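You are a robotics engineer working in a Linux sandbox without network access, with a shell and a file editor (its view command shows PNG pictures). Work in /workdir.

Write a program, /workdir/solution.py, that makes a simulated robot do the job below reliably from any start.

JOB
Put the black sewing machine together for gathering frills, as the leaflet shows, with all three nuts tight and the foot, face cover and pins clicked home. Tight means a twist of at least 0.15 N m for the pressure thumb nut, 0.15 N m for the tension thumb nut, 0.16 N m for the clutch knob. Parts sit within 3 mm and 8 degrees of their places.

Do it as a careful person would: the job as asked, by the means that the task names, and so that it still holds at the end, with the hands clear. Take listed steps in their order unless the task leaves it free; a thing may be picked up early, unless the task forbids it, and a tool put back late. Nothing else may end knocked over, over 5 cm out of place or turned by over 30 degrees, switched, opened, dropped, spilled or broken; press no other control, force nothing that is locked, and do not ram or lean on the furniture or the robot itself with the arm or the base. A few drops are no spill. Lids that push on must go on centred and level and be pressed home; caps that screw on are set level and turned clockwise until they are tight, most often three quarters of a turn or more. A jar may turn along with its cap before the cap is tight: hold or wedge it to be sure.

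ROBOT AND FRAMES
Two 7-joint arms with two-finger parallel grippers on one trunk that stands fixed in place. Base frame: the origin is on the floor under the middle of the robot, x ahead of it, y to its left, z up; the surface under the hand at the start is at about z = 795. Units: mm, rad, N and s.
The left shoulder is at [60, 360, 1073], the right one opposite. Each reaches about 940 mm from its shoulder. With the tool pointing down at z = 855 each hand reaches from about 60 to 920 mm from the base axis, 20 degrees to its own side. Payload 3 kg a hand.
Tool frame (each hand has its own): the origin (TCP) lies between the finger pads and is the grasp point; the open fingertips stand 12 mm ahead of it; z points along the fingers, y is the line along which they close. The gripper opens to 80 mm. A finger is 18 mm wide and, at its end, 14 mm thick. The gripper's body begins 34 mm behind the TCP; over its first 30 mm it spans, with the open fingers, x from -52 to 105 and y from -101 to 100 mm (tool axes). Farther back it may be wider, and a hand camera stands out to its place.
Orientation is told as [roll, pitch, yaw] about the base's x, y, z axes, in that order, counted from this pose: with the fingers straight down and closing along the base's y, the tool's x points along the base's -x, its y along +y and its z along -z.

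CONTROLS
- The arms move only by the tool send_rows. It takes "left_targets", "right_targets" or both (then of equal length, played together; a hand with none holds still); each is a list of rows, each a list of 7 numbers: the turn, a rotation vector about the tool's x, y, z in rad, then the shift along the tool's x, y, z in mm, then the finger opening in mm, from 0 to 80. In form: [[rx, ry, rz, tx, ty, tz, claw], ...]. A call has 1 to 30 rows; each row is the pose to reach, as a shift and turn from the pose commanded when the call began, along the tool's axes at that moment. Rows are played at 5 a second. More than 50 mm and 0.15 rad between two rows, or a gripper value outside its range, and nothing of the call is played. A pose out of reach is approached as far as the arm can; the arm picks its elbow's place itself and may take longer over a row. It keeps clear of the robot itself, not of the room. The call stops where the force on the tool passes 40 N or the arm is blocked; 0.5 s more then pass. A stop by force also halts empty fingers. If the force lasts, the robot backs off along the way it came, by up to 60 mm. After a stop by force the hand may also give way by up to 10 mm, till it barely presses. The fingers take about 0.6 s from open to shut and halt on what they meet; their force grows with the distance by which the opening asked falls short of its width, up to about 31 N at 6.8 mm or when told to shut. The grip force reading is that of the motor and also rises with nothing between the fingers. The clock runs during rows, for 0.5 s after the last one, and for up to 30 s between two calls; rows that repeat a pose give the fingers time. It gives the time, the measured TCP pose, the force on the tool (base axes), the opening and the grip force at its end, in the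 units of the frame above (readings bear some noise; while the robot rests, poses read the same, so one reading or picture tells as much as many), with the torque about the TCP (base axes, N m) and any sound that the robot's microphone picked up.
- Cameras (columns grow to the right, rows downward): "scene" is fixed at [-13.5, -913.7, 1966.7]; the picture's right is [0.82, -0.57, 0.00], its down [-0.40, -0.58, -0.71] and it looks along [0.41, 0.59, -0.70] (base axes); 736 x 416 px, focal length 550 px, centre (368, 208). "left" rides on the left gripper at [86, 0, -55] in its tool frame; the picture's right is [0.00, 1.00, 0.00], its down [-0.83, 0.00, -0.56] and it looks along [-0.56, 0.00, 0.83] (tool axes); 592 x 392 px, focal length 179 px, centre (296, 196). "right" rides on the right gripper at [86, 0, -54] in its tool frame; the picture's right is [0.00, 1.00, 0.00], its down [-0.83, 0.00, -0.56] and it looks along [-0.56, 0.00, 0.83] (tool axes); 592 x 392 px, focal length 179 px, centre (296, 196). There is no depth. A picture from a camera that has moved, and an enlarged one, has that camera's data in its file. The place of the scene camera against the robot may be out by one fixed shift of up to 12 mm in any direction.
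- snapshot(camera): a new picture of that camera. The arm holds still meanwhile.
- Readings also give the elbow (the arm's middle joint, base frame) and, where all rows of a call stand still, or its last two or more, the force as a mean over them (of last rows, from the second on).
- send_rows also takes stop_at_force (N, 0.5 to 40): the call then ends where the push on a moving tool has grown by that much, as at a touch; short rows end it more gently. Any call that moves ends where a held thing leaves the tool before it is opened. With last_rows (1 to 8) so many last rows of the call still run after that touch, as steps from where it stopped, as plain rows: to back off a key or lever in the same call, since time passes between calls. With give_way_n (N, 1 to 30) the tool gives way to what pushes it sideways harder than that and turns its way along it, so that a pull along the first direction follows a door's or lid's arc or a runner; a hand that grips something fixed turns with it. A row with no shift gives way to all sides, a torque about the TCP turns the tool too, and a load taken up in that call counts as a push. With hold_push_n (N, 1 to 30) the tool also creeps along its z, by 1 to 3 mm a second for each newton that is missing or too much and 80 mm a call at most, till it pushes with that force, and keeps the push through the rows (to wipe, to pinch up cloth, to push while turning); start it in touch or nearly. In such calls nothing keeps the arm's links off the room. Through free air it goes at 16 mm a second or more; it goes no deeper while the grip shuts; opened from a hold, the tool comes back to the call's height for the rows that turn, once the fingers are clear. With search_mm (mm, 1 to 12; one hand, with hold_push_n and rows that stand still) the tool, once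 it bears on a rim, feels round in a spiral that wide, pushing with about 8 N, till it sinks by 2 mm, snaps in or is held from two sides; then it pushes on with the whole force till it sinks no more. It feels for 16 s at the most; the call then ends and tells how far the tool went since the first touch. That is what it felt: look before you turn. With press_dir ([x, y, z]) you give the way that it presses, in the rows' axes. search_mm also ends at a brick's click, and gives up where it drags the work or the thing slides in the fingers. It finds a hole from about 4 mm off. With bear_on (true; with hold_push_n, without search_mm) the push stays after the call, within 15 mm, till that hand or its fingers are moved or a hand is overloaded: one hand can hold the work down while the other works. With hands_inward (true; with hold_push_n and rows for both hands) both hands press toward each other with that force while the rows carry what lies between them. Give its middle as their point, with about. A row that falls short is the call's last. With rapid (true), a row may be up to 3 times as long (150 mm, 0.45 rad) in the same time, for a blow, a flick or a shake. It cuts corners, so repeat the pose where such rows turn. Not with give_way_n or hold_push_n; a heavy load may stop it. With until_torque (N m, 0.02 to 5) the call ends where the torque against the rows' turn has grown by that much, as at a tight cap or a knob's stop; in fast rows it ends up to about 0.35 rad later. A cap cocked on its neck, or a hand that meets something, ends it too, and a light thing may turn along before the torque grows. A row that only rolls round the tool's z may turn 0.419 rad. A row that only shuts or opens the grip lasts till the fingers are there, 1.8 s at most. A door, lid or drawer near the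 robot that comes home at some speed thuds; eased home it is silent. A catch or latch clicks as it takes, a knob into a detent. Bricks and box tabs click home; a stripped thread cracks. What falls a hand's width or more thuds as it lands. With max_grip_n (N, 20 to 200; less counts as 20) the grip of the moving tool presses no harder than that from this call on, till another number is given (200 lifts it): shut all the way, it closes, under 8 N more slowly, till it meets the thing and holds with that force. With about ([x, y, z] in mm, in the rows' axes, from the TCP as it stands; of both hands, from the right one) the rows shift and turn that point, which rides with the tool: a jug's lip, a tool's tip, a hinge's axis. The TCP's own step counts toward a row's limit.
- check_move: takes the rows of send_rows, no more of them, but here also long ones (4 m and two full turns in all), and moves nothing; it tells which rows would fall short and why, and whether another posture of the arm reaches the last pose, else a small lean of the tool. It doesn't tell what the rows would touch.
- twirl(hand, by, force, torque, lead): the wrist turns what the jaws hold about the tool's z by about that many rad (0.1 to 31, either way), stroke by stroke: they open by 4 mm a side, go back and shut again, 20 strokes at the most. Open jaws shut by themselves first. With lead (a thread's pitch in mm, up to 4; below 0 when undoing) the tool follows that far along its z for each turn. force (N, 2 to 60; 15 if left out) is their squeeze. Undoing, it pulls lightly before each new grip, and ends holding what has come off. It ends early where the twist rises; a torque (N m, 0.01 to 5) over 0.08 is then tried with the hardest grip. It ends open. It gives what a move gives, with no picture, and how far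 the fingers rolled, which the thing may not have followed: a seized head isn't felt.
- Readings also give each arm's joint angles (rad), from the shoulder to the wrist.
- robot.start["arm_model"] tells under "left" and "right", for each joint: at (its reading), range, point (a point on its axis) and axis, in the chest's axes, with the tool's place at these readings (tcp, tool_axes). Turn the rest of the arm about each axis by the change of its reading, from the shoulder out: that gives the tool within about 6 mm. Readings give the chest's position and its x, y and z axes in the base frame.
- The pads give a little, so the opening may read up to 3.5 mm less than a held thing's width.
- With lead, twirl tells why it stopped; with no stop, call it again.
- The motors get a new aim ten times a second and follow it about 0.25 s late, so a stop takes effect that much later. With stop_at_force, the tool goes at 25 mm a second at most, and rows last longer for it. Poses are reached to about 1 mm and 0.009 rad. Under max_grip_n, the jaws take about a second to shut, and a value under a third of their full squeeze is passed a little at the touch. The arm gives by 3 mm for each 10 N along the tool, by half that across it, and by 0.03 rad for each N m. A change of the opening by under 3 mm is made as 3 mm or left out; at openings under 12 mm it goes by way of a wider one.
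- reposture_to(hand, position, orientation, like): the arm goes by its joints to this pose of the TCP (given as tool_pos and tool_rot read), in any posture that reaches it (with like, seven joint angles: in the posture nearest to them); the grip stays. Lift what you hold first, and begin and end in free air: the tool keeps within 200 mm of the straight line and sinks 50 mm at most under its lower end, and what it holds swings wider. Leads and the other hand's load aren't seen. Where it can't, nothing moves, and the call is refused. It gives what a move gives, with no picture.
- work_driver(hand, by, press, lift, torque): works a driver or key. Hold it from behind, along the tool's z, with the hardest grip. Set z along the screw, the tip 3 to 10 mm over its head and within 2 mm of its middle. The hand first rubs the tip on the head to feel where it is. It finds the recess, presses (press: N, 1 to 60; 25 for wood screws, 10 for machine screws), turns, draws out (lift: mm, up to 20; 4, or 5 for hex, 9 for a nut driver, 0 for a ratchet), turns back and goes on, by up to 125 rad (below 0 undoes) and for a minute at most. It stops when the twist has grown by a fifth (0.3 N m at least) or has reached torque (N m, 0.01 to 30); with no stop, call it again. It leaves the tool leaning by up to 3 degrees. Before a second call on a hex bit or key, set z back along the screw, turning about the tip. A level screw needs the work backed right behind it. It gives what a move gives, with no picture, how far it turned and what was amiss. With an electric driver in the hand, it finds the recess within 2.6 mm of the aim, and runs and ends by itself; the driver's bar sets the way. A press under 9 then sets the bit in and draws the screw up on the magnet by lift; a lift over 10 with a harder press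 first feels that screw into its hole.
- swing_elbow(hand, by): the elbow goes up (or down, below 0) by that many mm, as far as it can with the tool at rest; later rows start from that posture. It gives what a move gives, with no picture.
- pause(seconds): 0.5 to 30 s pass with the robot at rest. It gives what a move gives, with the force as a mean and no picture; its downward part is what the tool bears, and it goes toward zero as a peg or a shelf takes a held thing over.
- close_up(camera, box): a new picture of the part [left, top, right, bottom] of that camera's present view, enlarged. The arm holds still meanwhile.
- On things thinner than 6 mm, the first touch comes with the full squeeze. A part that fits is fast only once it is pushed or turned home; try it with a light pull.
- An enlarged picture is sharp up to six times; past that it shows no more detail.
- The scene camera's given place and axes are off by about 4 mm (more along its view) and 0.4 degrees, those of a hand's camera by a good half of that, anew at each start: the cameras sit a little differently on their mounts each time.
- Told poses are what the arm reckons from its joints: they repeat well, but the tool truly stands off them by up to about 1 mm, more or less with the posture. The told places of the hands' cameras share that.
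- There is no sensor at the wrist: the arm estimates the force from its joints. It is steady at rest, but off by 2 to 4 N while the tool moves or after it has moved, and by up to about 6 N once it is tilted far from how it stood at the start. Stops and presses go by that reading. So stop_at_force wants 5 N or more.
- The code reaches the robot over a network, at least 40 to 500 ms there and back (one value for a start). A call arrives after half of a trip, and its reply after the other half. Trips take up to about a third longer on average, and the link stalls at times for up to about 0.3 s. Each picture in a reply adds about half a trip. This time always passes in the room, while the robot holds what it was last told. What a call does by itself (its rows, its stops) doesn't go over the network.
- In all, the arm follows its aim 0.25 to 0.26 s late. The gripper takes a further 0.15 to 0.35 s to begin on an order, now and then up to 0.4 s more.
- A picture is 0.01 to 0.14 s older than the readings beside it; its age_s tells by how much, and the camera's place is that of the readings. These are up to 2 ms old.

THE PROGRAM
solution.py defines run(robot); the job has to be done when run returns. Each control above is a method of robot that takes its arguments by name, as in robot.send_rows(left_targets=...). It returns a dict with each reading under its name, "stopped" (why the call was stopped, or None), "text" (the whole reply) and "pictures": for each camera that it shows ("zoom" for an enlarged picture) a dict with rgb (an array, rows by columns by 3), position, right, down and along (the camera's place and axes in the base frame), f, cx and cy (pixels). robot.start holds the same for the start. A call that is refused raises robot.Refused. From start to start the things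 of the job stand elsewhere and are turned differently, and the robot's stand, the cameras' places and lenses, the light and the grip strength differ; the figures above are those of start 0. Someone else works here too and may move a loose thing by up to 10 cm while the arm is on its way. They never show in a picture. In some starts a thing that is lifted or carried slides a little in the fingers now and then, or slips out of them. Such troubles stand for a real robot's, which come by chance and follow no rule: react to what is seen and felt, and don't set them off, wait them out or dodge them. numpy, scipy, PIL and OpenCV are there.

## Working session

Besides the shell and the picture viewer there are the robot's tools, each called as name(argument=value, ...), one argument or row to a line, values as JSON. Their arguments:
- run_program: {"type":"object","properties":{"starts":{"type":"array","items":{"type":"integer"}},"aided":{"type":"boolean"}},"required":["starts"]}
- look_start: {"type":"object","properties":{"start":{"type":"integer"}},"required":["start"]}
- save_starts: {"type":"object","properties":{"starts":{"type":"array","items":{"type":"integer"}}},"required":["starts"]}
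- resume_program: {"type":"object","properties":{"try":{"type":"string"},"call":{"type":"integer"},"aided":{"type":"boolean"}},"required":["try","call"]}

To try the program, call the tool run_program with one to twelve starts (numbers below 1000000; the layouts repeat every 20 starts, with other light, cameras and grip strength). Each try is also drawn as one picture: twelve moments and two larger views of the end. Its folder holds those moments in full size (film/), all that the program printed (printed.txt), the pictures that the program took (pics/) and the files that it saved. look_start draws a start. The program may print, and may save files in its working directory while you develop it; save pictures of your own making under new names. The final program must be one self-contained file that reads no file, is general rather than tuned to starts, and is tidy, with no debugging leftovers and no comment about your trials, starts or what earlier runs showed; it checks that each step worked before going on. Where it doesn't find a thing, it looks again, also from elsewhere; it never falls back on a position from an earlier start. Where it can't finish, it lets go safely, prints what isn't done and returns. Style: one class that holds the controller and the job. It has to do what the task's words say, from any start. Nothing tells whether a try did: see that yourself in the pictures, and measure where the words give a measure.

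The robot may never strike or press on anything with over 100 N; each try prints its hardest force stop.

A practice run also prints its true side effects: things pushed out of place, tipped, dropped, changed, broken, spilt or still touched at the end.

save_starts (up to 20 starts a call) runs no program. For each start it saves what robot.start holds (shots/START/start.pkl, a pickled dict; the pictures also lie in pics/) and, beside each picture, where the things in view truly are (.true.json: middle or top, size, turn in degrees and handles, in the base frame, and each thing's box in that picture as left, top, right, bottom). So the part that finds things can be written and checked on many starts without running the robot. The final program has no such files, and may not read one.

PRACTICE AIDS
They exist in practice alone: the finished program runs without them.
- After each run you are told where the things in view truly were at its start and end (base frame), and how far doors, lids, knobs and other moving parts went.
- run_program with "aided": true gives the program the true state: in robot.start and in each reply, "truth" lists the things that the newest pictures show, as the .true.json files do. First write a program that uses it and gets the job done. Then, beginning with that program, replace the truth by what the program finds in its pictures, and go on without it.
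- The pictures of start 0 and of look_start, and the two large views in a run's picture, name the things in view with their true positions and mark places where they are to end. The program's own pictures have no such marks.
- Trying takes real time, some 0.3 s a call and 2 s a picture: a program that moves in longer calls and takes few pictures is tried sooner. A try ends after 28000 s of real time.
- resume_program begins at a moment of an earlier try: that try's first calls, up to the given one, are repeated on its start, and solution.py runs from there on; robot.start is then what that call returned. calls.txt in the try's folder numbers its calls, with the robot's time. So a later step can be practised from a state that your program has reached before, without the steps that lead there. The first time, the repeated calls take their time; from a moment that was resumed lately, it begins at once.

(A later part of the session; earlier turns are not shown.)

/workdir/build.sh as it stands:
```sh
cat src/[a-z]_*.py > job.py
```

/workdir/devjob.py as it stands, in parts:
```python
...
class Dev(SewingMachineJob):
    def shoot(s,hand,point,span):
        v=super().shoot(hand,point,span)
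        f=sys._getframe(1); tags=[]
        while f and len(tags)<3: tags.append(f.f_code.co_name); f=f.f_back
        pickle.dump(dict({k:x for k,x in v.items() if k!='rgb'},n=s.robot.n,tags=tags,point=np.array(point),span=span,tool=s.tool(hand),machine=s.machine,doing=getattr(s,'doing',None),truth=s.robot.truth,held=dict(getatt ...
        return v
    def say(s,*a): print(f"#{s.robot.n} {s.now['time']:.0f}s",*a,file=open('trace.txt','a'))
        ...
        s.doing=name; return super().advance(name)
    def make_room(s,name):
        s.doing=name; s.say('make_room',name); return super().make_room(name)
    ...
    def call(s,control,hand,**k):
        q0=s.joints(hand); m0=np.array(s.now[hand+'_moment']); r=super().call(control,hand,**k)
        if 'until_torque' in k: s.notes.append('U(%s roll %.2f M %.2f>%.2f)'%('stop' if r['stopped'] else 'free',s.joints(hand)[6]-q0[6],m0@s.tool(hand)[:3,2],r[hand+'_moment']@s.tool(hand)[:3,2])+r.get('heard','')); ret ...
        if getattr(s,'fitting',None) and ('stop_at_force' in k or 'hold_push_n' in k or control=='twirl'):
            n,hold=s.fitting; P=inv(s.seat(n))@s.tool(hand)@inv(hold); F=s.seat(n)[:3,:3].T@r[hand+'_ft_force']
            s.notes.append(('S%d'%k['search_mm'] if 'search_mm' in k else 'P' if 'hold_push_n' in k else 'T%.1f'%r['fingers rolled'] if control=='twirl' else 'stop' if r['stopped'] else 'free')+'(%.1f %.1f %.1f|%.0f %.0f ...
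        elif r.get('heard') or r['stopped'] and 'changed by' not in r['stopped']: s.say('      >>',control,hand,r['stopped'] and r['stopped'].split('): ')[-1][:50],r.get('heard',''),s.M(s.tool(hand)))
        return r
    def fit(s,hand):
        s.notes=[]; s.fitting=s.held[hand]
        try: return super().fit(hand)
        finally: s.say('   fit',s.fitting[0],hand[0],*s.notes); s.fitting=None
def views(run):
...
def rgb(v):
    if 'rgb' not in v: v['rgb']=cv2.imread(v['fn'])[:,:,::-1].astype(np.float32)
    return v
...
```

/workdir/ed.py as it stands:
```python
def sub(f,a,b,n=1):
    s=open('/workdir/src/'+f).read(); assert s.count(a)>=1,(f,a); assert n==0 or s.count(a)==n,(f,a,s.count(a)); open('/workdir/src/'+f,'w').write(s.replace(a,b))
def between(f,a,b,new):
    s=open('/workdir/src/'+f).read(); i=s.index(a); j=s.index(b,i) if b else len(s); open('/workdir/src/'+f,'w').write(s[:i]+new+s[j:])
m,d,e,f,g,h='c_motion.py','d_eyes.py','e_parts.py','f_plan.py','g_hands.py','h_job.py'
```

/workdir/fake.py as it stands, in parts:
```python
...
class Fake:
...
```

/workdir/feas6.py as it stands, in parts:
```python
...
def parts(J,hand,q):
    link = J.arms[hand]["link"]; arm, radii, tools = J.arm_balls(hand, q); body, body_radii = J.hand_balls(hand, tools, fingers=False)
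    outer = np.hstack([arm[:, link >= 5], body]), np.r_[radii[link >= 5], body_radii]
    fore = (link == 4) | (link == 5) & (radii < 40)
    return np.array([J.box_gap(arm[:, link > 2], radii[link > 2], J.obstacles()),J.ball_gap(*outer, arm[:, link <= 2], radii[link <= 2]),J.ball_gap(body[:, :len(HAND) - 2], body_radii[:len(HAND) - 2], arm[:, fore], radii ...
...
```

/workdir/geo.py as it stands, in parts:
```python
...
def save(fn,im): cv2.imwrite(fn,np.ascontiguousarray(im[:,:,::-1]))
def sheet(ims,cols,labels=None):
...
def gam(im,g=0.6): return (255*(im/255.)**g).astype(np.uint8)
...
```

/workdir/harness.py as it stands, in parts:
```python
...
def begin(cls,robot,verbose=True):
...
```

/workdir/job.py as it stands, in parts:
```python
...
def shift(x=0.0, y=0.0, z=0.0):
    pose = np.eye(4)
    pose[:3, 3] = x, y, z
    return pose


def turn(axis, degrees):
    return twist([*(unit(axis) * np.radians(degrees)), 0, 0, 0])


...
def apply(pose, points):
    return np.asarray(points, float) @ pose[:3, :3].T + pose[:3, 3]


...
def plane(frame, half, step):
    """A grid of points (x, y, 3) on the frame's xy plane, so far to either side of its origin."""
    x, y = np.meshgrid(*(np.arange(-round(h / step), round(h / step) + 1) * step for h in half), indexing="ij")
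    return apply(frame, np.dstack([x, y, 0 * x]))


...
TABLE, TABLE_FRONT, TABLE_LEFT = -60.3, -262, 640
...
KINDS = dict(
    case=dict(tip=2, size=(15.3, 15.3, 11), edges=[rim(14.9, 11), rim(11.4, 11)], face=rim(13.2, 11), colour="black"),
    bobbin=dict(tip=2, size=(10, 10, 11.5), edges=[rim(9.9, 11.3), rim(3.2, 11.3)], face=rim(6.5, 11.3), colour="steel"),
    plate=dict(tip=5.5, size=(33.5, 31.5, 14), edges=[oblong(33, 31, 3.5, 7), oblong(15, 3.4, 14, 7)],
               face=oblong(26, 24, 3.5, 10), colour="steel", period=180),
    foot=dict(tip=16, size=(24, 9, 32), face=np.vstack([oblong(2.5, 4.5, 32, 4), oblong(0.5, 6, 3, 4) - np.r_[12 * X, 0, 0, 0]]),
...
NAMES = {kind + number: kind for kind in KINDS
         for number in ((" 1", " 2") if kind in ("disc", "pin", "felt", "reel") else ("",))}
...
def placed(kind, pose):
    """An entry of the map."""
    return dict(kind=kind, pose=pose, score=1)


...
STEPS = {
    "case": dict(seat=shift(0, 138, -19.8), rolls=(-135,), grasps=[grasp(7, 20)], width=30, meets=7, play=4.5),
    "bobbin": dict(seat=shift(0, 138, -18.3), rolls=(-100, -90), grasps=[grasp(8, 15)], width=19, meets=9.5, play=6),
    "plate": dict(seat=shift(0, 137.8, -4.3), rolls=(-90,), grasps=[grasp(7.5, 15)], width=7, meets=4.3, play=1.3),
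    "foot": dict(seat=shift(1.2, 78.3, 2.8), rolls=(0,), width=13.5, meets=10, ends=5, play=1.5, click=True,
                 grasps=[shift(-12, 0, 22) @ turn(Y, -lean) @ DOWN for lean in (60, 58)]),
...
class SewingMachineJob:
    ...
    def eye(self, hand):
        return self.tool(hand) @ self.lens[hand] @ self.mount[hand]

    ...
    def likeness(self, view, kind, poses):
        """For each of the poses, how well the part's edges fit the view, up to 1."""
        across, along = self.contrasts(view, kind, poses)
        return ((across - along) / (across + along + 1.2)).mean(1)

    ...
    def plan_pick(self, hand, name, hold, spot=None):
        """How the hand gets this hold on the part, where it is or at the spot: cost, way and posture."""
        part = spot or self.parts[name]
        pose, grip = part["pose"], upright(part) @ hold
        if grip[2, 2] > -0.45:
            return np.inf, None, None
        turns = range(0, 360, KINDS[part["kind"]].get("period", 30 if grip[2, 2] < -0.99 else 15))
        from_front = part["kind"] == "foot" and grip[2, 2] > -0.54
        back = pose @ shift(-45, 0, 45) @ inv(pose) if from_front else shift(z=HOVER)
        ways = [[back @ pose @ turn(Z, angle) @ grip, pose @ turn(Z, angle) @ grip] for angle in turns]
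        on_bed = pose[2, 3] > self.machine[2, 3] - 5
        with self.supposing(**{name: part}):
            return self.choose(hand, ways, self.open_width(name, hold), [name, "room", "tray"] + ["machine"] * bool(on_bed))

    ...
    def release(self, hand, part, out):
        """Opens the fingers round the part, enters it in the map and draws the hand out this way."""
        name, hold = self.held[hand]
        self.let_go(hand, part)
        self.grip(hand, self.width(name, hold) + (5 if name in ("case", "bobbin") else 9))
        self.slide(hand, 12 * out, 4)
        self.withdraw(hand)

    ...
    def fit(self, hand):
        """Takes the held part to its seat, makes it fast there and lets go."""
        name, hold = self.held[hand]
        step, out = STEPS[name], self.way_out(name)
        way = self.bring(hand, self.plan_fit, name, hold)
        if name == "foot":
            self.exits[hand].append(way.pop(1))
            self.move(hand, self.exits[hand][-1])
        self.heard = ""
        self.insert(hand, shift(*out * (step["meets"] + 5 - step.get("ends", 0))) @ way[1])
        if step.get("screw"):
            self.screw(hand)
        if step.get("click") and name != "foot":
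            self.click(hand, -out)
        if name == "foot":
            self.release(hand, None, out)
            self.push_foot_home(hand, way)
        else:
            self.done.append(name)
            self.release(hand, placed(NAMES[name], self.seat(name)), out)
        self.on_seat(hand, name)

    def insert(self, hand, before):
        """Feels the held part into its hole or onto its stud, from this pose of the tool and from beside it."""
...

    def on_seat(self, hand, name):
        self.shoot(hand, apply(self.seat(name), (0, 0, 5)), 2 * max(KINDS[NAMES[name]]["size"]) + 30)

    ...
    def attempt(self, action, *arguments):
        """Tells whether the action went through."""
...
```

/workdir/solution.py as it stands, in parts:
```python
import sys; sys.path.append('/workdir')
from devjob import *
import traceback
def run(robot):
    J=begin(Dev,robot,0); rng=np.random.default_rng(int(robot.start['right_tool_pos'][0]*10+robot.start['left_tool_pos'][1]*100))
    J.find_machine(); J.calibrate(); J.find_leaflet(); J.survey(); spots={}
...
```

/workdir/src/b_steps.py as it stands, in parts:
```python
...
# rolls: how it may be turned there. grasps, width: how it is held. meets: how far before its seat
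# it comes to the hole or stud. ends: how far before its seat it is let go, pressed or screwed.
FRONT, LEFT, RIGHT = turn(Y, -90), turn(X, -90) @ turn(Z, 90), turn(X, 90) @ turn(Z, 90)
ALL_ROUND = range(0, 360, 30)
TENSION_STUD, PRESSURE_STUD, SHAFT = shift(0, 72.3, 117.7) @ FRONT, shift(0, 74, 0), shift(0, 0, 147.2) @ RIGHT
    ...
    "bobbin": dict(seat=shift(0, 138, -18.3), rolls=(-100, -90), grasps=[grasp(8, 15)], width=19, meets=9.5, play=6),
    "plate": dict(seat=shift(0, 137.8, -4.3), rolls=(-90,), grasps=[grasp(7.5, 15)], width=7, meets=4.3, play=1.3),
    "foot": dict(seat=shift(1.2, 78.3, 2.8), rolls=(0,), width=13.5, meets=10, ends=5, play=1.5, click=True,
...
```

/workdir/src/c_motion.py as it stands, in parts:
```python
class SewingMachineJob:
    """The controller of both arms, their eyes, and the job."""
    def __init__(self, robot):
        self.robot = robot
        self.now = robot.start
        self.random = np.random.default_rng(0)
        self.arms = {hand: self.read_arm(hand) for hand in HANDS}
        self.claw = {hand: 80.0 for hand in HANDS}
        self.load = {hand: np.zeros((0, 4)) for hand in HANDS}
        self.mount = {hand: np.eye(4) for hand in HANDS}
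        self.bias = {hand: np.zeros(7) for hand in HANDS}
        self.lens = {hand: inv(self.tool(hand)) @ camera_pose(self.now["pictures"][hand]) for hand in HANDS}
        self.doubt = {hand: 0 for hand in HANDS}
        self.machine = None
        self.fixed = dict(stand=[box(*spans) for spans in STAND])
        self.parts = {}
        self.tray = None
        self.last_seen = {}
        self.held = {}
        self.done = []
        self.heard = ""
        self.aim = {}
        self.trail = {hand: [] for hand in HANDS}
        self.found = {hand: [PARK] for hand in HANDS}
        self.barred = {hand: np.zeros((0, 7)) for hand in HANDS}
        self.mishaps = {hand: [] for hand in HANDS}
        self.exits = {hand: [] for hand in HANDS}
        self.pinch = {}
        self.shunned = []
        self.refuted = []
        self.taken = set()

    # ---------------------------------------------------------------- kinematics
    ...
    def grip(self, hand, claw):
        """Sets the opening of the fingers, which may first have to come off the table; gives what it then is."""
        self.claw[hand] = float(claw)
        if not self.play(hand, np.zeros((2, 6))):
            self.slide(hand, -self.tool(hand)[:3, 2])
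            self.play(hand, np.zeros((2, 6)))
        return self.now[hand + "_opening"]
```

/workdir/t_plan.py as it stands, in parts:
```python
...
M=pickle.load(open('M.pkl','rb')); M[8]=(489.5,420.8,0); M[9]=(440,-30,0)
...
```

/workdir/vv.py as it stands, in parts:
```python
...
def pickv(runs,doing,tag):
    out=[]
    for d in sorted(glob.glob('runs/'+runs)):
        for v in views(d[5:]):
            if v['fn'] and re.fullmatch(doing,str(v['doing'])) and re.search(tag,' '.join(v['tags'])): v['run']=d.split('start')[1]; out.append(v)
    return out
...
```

```bash
cd /workdir; cat t_seat.py; cat t_plan.py; cat t_awk3.py; cat fake.py; cat vv.py; ls runs | tail -30
```

```text
from vv import *
from fake import Fake
from collections import defaultdict
J=SewingMachineJob(Fake(0)); R=defaultdict(list)
for v in pickv(sys.argv[1],'.*','^(fit|on_seat)'):
    n=v['doing']; kind=NAMES[n]; S=v['machine']@STEPS[n]['seat']; rgb(v)
    if kind in('foot',): continue
    S=S@turn(Z,STEPS[n].get('rolls',[0])[0]); edges=np.vstack(KINDS[kind]['edges'])
    ds=np.arange(-3,STEPS[n]['meets']+1,0.5); g=np.array([shift(x,y) for x in np.arange(-3,4)*0.5 for y in np.arange(-3,4)*0.5]); o=[]
    for d in ds:
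        a,b=J.contrasts(v,edges,S@shift(z=d)@g); s=((a-b)/(a+b+1.2)).mean(1); o.append((s.max()-0.02*np.linalg.norm(g[s.argmax()][:2,3]),*g[s.argmax()][:2,3]))
    o=np.array(o); k=o[:,0].argmax(); far=o[np.abs(ds-ds[k])>4,0]
    R[n].append(f"{v['run']}:{ds[k]:.1f}({o[k,1]:.1f},{o[k,2]:.1f}) {o[k,0]:.2f}/{far.max() if len(far) else 0:.2f}")
for n in R: print(n.ljust(13),'  '.join(R[n]))
"""Offline planning test on all layouts."""
from devjob import *
from fake import Fake
from truth import truth
import glob,sys
NM={'bobbin case':'case','wound bobbin':'bobbin','bobbin cover plate':'plate','gathering foot':'foot','face cover':'cover','tension disc':'disc','short spring':'short_spring','tension thumb nut':'tension_nut','long spring':'long_spring','pressure thumb nut':'pressure_nut','spoked hand wheel':'wheel','clutch washer':'washer','spool felt':'felt','cotton reel':'reel'}
M=pickle.load(open('M.pkl','rb')); M[8]=(489.5,420.8,0); M[9]=(440,-30,0)
def world(k,cls=SewingMachineJob):
    F=Fake(k); J=cls(F); J.doubt=dict(left=0,right=0)
    for h in HANDS: J.now=F.set(h,PARK,0)
    maps=[f for f in sorted(glob.glob('runs/*/map.pkl')) if '022_' not in f and int(f.split('start')[1].split('/')[0])%20==k]
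    if maps: J.__dict__.update(pickle.load(open(maps[-1],'rb'))); J.set_furniture()
    else:
        J.machine=shift(M[k][0],M[k][1],800.3); J.set_furniture(); p=J.machine@shift(190,-400,TABLE)
        J.fixed['leaflet']=[box((0, 40), (-216, 216), (0, 308), p @ LEAFLET_SLOPE),box((130, 300), (-216, 216), (0, 200), p)]
        for t in truth(k):
            kind=NM[t['name']]; P=shift(*t['centre'][:2],t['foot_top_z'][0])@turn(Z,t['yaw'])
            if kind=='foot': P=P@turn(Z,90)@shift(8.3,0,0)
            J.note(dict(kind=kind,pose=P,score=1))
    J.place_tray(); return J
def plan(J,n):
    p=J.plan_standing(n)
    if not p: raise RuntimeError('no plan')
    return p
if __name__=='__main__':
  for k in map(int,sys.argv[1:]):
    J=world(k); out=[]; t=time.time()
    def lean(hold): return '%d'%np.degrees(np.arccos(-hold[2,2]))
    for n in STEPS:
        if n in J.parts and J.troublesome(n):
            with J.supposing(**{m:None for m in J.parts}): tk=J.takers(n)
            g=J.givers(n); r=J.plan_relay(n,NAMES[n],tk,g)
            out.append(f'[{n} '+(f'{r[0][0]}{lean(r[1])} {g[0][0]:.0f}]' if r else 'STUCK]'))
            if r: J.parts[n]=r[2]
    out.append(f'({time.time()-t:.0f}s)')
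    for n in STEPS:
        if n in J.parts:
          try:
            h,hold,spot=plan(J,n); s=h[0]+(lean(hold)+'/%.0f'%J.plan_pick(h,n,hold)[0] if spot is not None else '')
            if spot is not None:
                J.parts[n]=spot; h,hold,sp2=plan(J,n); s+='>'+h[0]+('!!' if sp2 is not None else '')
            c=J.plan_fit(h,n,hold)[0]; p=J.plan_pick(h,n,hold)[0]
            out.append(f"{n[:4]}:{s}{p:.0f}+{c:.0f}") if '>' in s and n!='washer' or max(c,p)>7 else 0
          except RuntimeError as e: out.append(f'**{n}: {e}**')
        J.done.append(n); J.parts[n]=dict(kind=NAMES[n],pose=J.machine@STEPS[n]['seat'],score=9)
    print(k,J.machine[:2,3].round(),' '.join(out),round(time.time()-t),flush=True)
from t_plan import *
k,name=int(sys.argv[1]),sys.argv[2]; J=world(k); pose=J.parts[name]['pose']
for rep in range(3):
  for hand in HANDS:
    t=time.time(); H=J.awkward_holds(hand,name); o=[]
    for hold,q in zip(H,J.found[hand][-len(H):]):
        c=J.plan_pick(hand,name,hold)[0]; tool=pose@hold
        o.append(f"lean{np.degrees(np.arccos(-hold[2,2])):.0f} tip{apply(hold,12*Z)[2]:.1f} arm{J.gap(hand,q,False)[0]:.0f} hand{J.hand_gap(hand,[shift(z=80)@tool,tool],J.open_width(name,hold),[name,'room','tray']):.1f} c{c:.0f}")
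    print(hand,' | '.join(o),f'{time.time()-t:.0f}s',flush=True)
"""A kinematic stand-in for the robot, to try the planner offline."""
from job import *
import pickle,copy
class Fake:
    class Refused(Exception): pass
    def __init__(s,k):
        s.start=pickle.load(open(f'/workdir/shots/{k%20}/start.pkl','rb')); s.now=dict(s.start); s.J=SewingMachineJob(s); s.calls=0
    def set(s,h,q,dt):
        P=s.J.links(h,q)[0,7]@s.J.arms[h]['tool']; s.calls+=1
        s.now=dict(s.now); s.now.update({h+'_joint angles':list(q),h+'_tool_pos':list(P[:3,3]),h+'_tool_rot':roll_pitch_yaw(P@DOWN),'time':round(s.now['time']+dt,1),'stopped':None}); s.J.now=s.now; return s.now
    def reposture_to(s,hand,position,orientation,like): return s.set(hand,np.array(like),1+np.abs(np.array(like)-s.J.joints(hand)).max()*1.3)
    def send_rows(s,**k):
        h='left' if 'left_targets' in k else 'right'; P=s.J.tool(h); q=s.J.joints(h)
        for r in k[h+'_targets']: q=s.J.solve(h,P@twist(r[:6]),q,4)[0][0]
        s.now=dict(s.now); s.now[h+'_opening']=r[6]
        return s.set(h,q,0.8+0.2*len(k[h+'_targets']))
    def close_up(s,camera,box):
        p=dict(s.start['pictures'][camera]); C=s.J.tool(camera)@s.J.lens[camera]
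        p.update(position=C[:3,3],right=C[:3,0],down=C[:3,1],along=C[:3,2]); return dict(pictures=dict(zoom=p))
"""vv.py RUN doing tag [cols] : sheet of logged views"""
from devjob import *
from geo import save,sheet,gam
import sys,glob,re
def pickv(runs,doing,tag):
    out=[]
    for d in sorted(glob.glob('runs/'+runs)):
        for v in views(d[5:]):
            if v['fn'] and re.fullmatch(doing,str(v['doing'])) and re.search(tag,' '.join(v['tags'])): v['run']=d.split('start')[1]; out.append(v)
    return out
if __name__=='__main__':
    V=pickv(*sys.argv[1:4]); cols=int(sys.argv[4]) if len(sys.argv)>4 else 4; V=V[:int(sys.argv[5])] if len(sys.argv)>5 else V[:16]
    w=1300//cols
    save('v/a.png',sheet([gam(cv2.resize(rgb(v)['rgb'],(w,w*392//592),interpolation=cv2.INTER_AREA),0.7) for v in V],cols,[f"{v['run']} #{v['n']} {v['doing']} {v['tags'][0]}" for v in V]))
017_start100
017_start101
017_start102
017_start103
017_start107
017_start108
017_start109
017_start111
018_start120
018_start124
018_start125
018_start128
019_start140
019_start145
019_start148
019_start156
020_start145
020_start148
020_start151
020_start156
021_start162
021_start164
021_start167
021_start169
021_start172
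021_start173
021_start178
021_start179
022_start186
022_start196
```

View /workdir/start0/pics/000_scene.png

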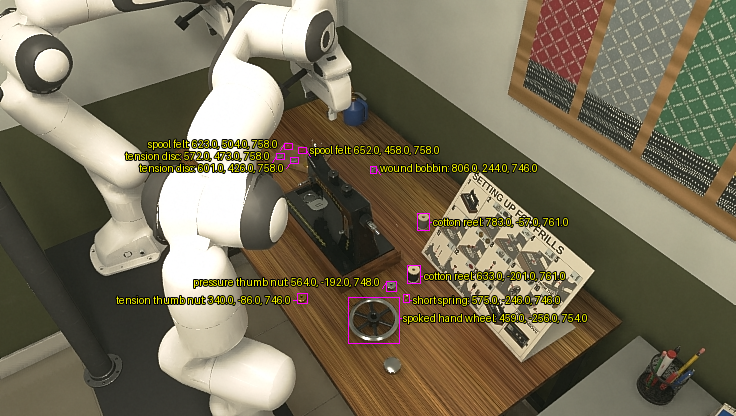

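```bash
cd /workdir; cat > t_seat.py <<'EOF'
from vv import *
from fake import Fake
from collections import defaultdict
J=SewingMachineJob(Fake(0)); R=defaultdict(list)
for v in pickv(sys.argv[1],'.*','^(fit|on_seat)'):
    n=v['doing']; kind=NAMES[n]; S=v['machine']@STEPS[n]['seat']; rgb(v)
    S=S@turn(Z,STEPS[n].get('rolls',[0])[0])
    ds=np.arange(-3,STEPS[n]['meets']+1,0.5); g=np.array([shift(x,y) for x in np.arange(-3,4)*0.5 for y in np.arange(-3,4)*0.5]); o=[]
    for d in ds:
        s=J.likeness(v,kind,S@shift(z=d)@g); o.append((s.max(),*g[s.argmax()][:2,3]))
    o=np.array(o); near=o[np.abs(ds)<=1.5,0].max(); far=o[ds>4,0]
    R[n].append(f"{near:.2f}/{far.max() if len(far) else 0:.2f}")
for n in R: print(n.ljust(13),' '.join(R[n]))
EOF
python3 - <<'EOF'
from ed import *
sub(f,"if grip[2, 2] > -0.45:","if grip[2, 2] > (-0.45 if \"of\" in KINDS[part[\"kind\"]] else -0.3):")
EOF
sh build.sh; python3 t_seat.py '02[01]_*'; python3 vv.py '021_start162' '.*' '^(fit|on_seat)' 5 20
```

```text
bobbin        0.11/0.13 0.18/0.11 0.86/0.09 0.84/0.10 0.87/0.10 0.89/0.13 0.84/0.07 0.87/0.10 0.86/0.08 0.84/0.08
plate         0.86/0.23 0.87/0.21 0.79/0.21 0.84/0.21 0.78/0.20 0.44/0.44 0.77/0.23 0.83/0.18 0.86/0.21 0.49/0.45 0.84/0.20
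cover         0.53/0.34 0.53/0.30 0.53/0.29 0.53/0.35 0.39/0.13 0.55/0.11 0.35/0.07 0.41/0.08 0.36/0.08 0.58/0.39 0.50/0.28
disc 1        0.73/0.15 0.74/0.23 0.67/0.36 0.58/0.16 0.68/0.16 0.61/0.11 0.66/0.13 0.46/0.20 0.69/0.30 0.66/0.12 0.66/0.57
disc 2        0.63/0.19 0.56/0.18 0.65/0.13 0.45/0.23 0.44/0.23 0.69/0.12 0.39/0.09 0.51/0.14 0.63/0.21 0.63/0.11 0.49/0.13
short_spring  0.46/0.19 0.52/0.25 0.45/0.20 0.44/0.26 0.49/0.25 0.45/0.12 0.46/0.16 0.47/0.22 0.41/0.28 0.41/0.34 0.37/0.18
tension_nut   0.93/0.21 0.77/0.09 0.77/0.13 0.80/0.15 0.69/0.17 0.79/0.12 0.90/0.44 0.80/0.11 0.84/0.20
long_spring   0.43/0.20 0.42/0.27 0.45/0.28 0.46/0.27 0.49/0.27 0.53/0.22 0.39/0.21 0.44/0.21 0.44/0.20 0.43/0.38
pressure_nut  0.60/0.14 0.58/0.12 0.64/0.13 0.56/0.10 0.60/0.16 0.64/0.11
wheel         0.42/0.26 0.31/0.37 0.69/0.27 0.62/0.23 0.39/0.20 0.52/0.23 0.65/0.23 0.46/0.20 0.66/0.29 0.46/0.21 0.46/0.20
washer        0.35/0.64 0.51/0.35 0.67/0.15 0.71/0.15 0.59/0.59 0.66/0.13 0.74/0.16 0.54/0.68 0.68/0.71 0.72/0.12 0.52/0.52
pin 1         0.29/0.54 0.30/0.49 0.21/0.41 0.29/0.56 0.28/0.48 0.21/0.48 0.20/0.55 0.20/0.51 0.28/0.41 0.18/0.44 0.17/0.54
pin 2         0.21/0.49 0.25/0.42 0.31/0.48 0.13/0.65 0.41/0.53 0.30/0.50 0.25/0.36 0.14/0.44 0.32/0.50 0.36/0.54 0.28/0.49
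felt 1        0.68/0.21 0.68/0.22 0.58/0.28 0.72/0.11 0.71/0.46 0.70/0.13 0.59/0.58 0.71/0.18 0.63/0.22 0.72/0.12 0.70/0.22
felt 2        0.69/0.26 0.73/0.20 0.67/0.25 0.67/0.14 0.70/0.26 0.73/0.20 0.66/0.26 0.70/0.15 0.66/0.34 0.68/0.35 0.77/0.29
reel 1        0.67/0.39 0.78/0.26 0.78/0.41 0.74/0.25 0.77/0.37 0.69/0.47 0.75/0.18 0.77/0.17 0.81/0.25 0.82/0.48 0.78/0.19
reel 2        0.66/0.23 0.75/0.18 0.84/0.49 0.74/0.23 0.73/0.21 0.67/0.32 0.73/0.37 0.81/0.24 0.64/0.15 0.75/0.26 0.77/0.41
foot          0.38/0.05 0.41/0.12 0.37/0.07 0.40/0.03 0.48/0.05 0.44/0.01 0.52/0.00 0.52/-0.01 0.49/0.03
knob          0.60/0.36 0.74/0.19 0.74/0.24 0.75/0.21 0.74/0.23 0.75/0.28 0.66/0.25 0.64/0.32 0.72/0.26
case          0.72/0.02 0.57/0.06 0.55/0.03 0.81/0.07 0.81/0.02 0.48/0.05 0.73/0.02 0.76/0.04
```

View /workdir/v/a.png

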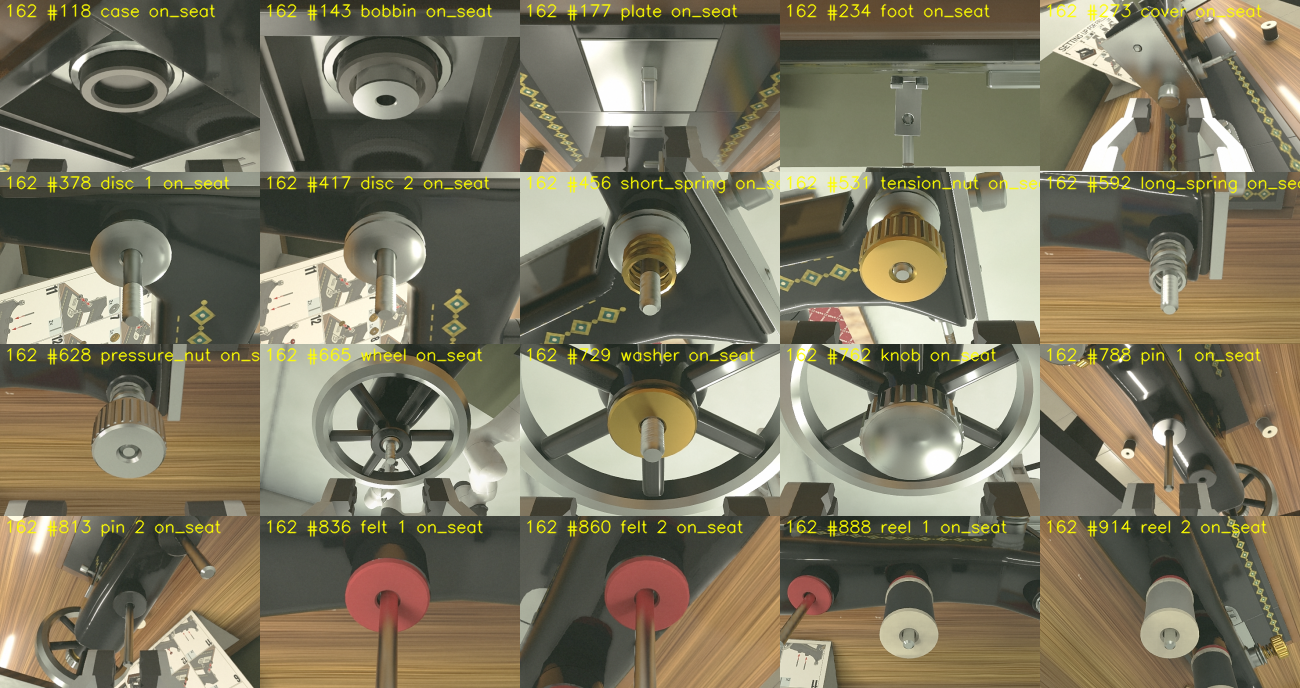

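```bash
cd /workdir; cat > t_seat2.py <<'EOF'
from vv import *
from fake import Fake
J=SewingMachineJob(Fake(0)); V=[]
for v in pickv(sys.argv[1],'bobbin|plate|washer|wheel|felt 1|disc 1','^(fit|on_seat)'):
    n=v['doing']; kind=NAMES[n]; S=v['machine']@STEPS[n]['seat']; rgb(v)
    S=S@turn(Z,STEPS[n].get('rolls',[0])[0])
    ds=np.arange(-3,STEPS[n]['meets']+1,0.5); g=np.array([shift(x,y) for x in np.arange(-3,4)*0.5 for y in np.arange(-3,4)*0.5]); o=[]
    for d in ds:
        s=J.likeness(v,kind,S@shift(z=d)@g); o.append((s.max(),*g[s.argmax()][:2,3]))
    o=np.array(o); near=o[np.abs(ds)<=1.5,0].max(); far=o[ds>4,0]
    if near<0.3 or far.max()>near-0.08: v['t']=f"{v['run']} {n} {near:.2f}/{far.max():.2f}@{ds[o[:,0].argmax()]}"; V.append(v)
w=325
save('v/a.png',sheet([gam(cv2.resize(rgb(v)['rgb'],(w,w*392//592),interpolation=cv2.INTER_AREA),0.7) for v in V[:16]],4,[v['t'] for v in V[:16]]))
EOF
python3 t_seat2.py '02[01]_*'
```

```text
(no output)
```

View /workdir/v/a.png

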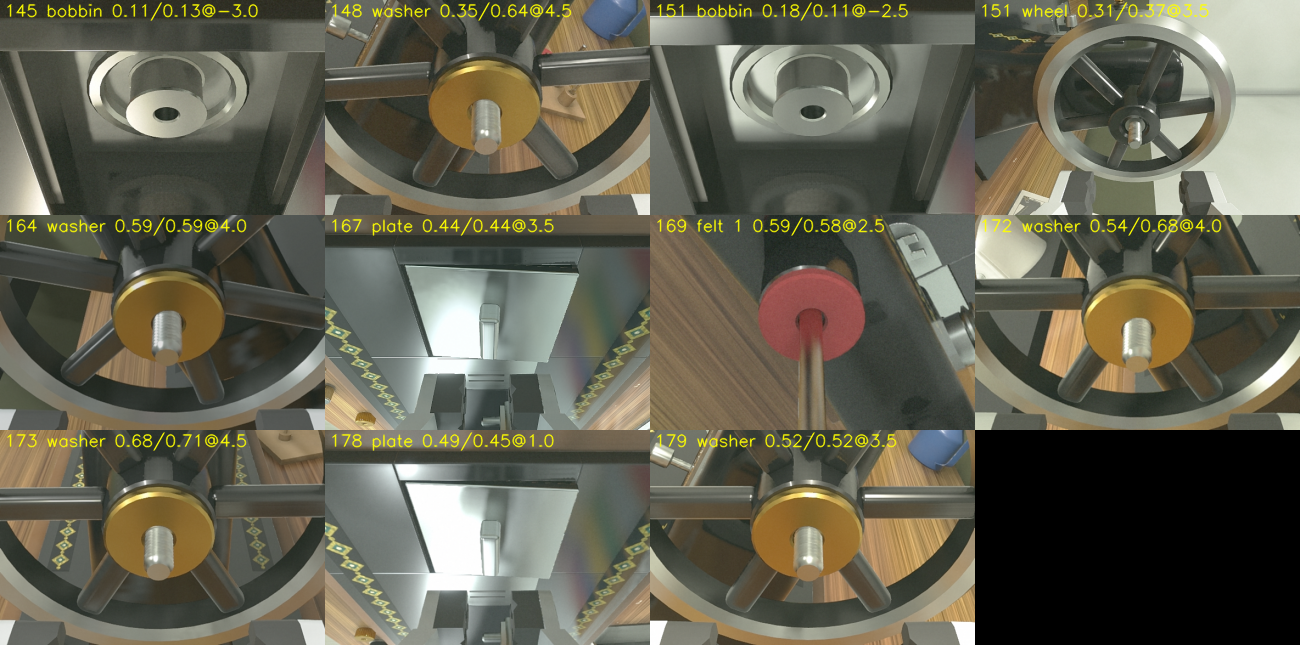

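```bash
cd /workdir; python3 - <<'EOF'
from ed import *
between(g,"    def on_seat(",None,'''    def check_seat(self, hand, name):
        """Looks whether the part has stayed on its seat. If not, and it is found loose, its step is open again."""
        step, kind = STEPS[name], NAMES[name]
        seat = self.seat(name) @ turn(Z, step.get("rolls", (0,))[0])
        view = self.shoot(hand, apply(seat, 5 * Z), 2 * max(KINDS[kind]["size"]) + 30)
        offsets = [shift(x, y, z) for x, y, _ in plane(np.eye(4), (1.5, 1.5), 0.5).reshape(-1, 3)
                   for z in np.arange(-1.5, step.get("play", 2.5) + 2, 0.5)]
        if self.likeness(view, kind, seat @ offsets).max() > step.get("plainness", 0.28) or self.doubted.count(name) > 1:
            return
        self.doubted.append(name)
        self.done.remove(name)
        seated = self.parts.pop(name)
        self.attempt(self.look_over, hand, np.r_[seat[:2, 3], self.machine[2, 3] + TABLE], 430, name)
        if any(twin not in self.parts for twin in NAMES if NAMES[twin] == kind and twin not in self.done):
            self.parts[name] = seated
            self.done.append(name)
''')
sub(g,'''            self.release(hand, placed(NAMES[name], self.seat(name)), out)
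        self.on_seat(hand, name)
''','''            self.release(hand, placed(NAMES[name], self.seat(name)), out)
        if not step.get("screw") and not step.get("click"):
            self.check_seat(hand, name)
''')
sub(m,"        self.refuted = []\n","        self.refuted = []\n        self.doubted = []\n")
sub('b_steps.py',"width=7, meets=4.3, play=1.3),","width=7, meets=4.3, play=1.3,\n                  plainness=0.6),")
sub('b_steps.py',"# it comes to the hole or stud. ends: how far before its seat it is let go, pressed or screwed.\n","# it comes to the hole or stud. ends: how far before its seat it is let go, pressed or screwed.\n# play: by how much it may stop short of that. plainness: how well it shows once it is seated.\n")
EOF
sh build.sh
python3 - <<'EOF'
s=open('/workdir/devjob.py').read()
s=s.replace("    def make_room(s,name):","""    def attempt(s,action,*a):
        def logged(*a):
            try: action(*a)
            except Exception as e:
                s.say('!!',action.__name__,*[x for x in a if isinstance(x,str)],type(e).__name__,str(e)[:90])
                if not isinstance(e,(RuntimeError,LookupError)): import traceback; traceback.print_exc()
                raise
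        return super().attempt(logged,*a)
    def search(s,name):
        s.say('>> search',name,s.M(s.last_seen[name]) if name in s.last_seen else ''); super().search(name)
        s.say('>> found',s.parts[name]['kind'],s.M(s.parts[name]['pose']),round(float(s.parts[name]['score']),2))
    def check_seat(s,hand,name):
        n=len(s.doubted); s.fitting0=s.fitting; s.fitting=None
        try: super().check_seat(hand,name)
        finally: s.fitting=s.fitting0
        if len(s.doubted)>n: s.say('>> doubted',name,'done' if name in s.done else 'UNDONE')
    def work(s):
        t=time.time(); super().work(); s.say('>> end',len(s.done),'wall',round(time.time()-t),'cpu',round(time.process_time()))
    def make_room(s,name):""")
s=s.replace("s.notes=[]; s.fitting=s.held[hand]\n        try: return super().fit(hand)\n        finally: s.say('   fit',s.fitting[0],hand[0],*s.notes); s.fitting=None","s.notes=[]; s.fitting=s.held[hand]; name=s.fitting[0]\n        try: return super().fit(hand)\n        finally: s.say('   fit',name,hand[0],*s.notes); s.fitting=None")
s=s.replace("if 'until_torque' in k: s.notes","if 'until_torque' in k and hasattr(s,'notes'): s.notes")
open('/workdir/devjob.py','w').write(s)
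open('/workdir/stub.py','w').write("import sys; sys.path.append('/workdir')\nfrom devjob import *\ndef run(robot):\n    begin(Dev,robot,0).work()\n")
EOF
cp stub.py solution.py; (timeout 550 python3 t_plan.py 19 > o1.txt 2>&1 & timeout 550 python3 t_plan.py 3 > o2.txt 2>&1; wait); cat o1.txt o2.txt
```

```text
19 [640.  71.] [reel 2 l68 14] (24s) tens:l15/2>l1+1 pres:r15/2>l1+0 38
3 [639. -80.] [reel 1 r29 10] (36s) bobb:l22/16>l1+4 foot:l15/1>l4+5 pin :l0/1>r1+1 felt:l0/1>r1+2 52
```

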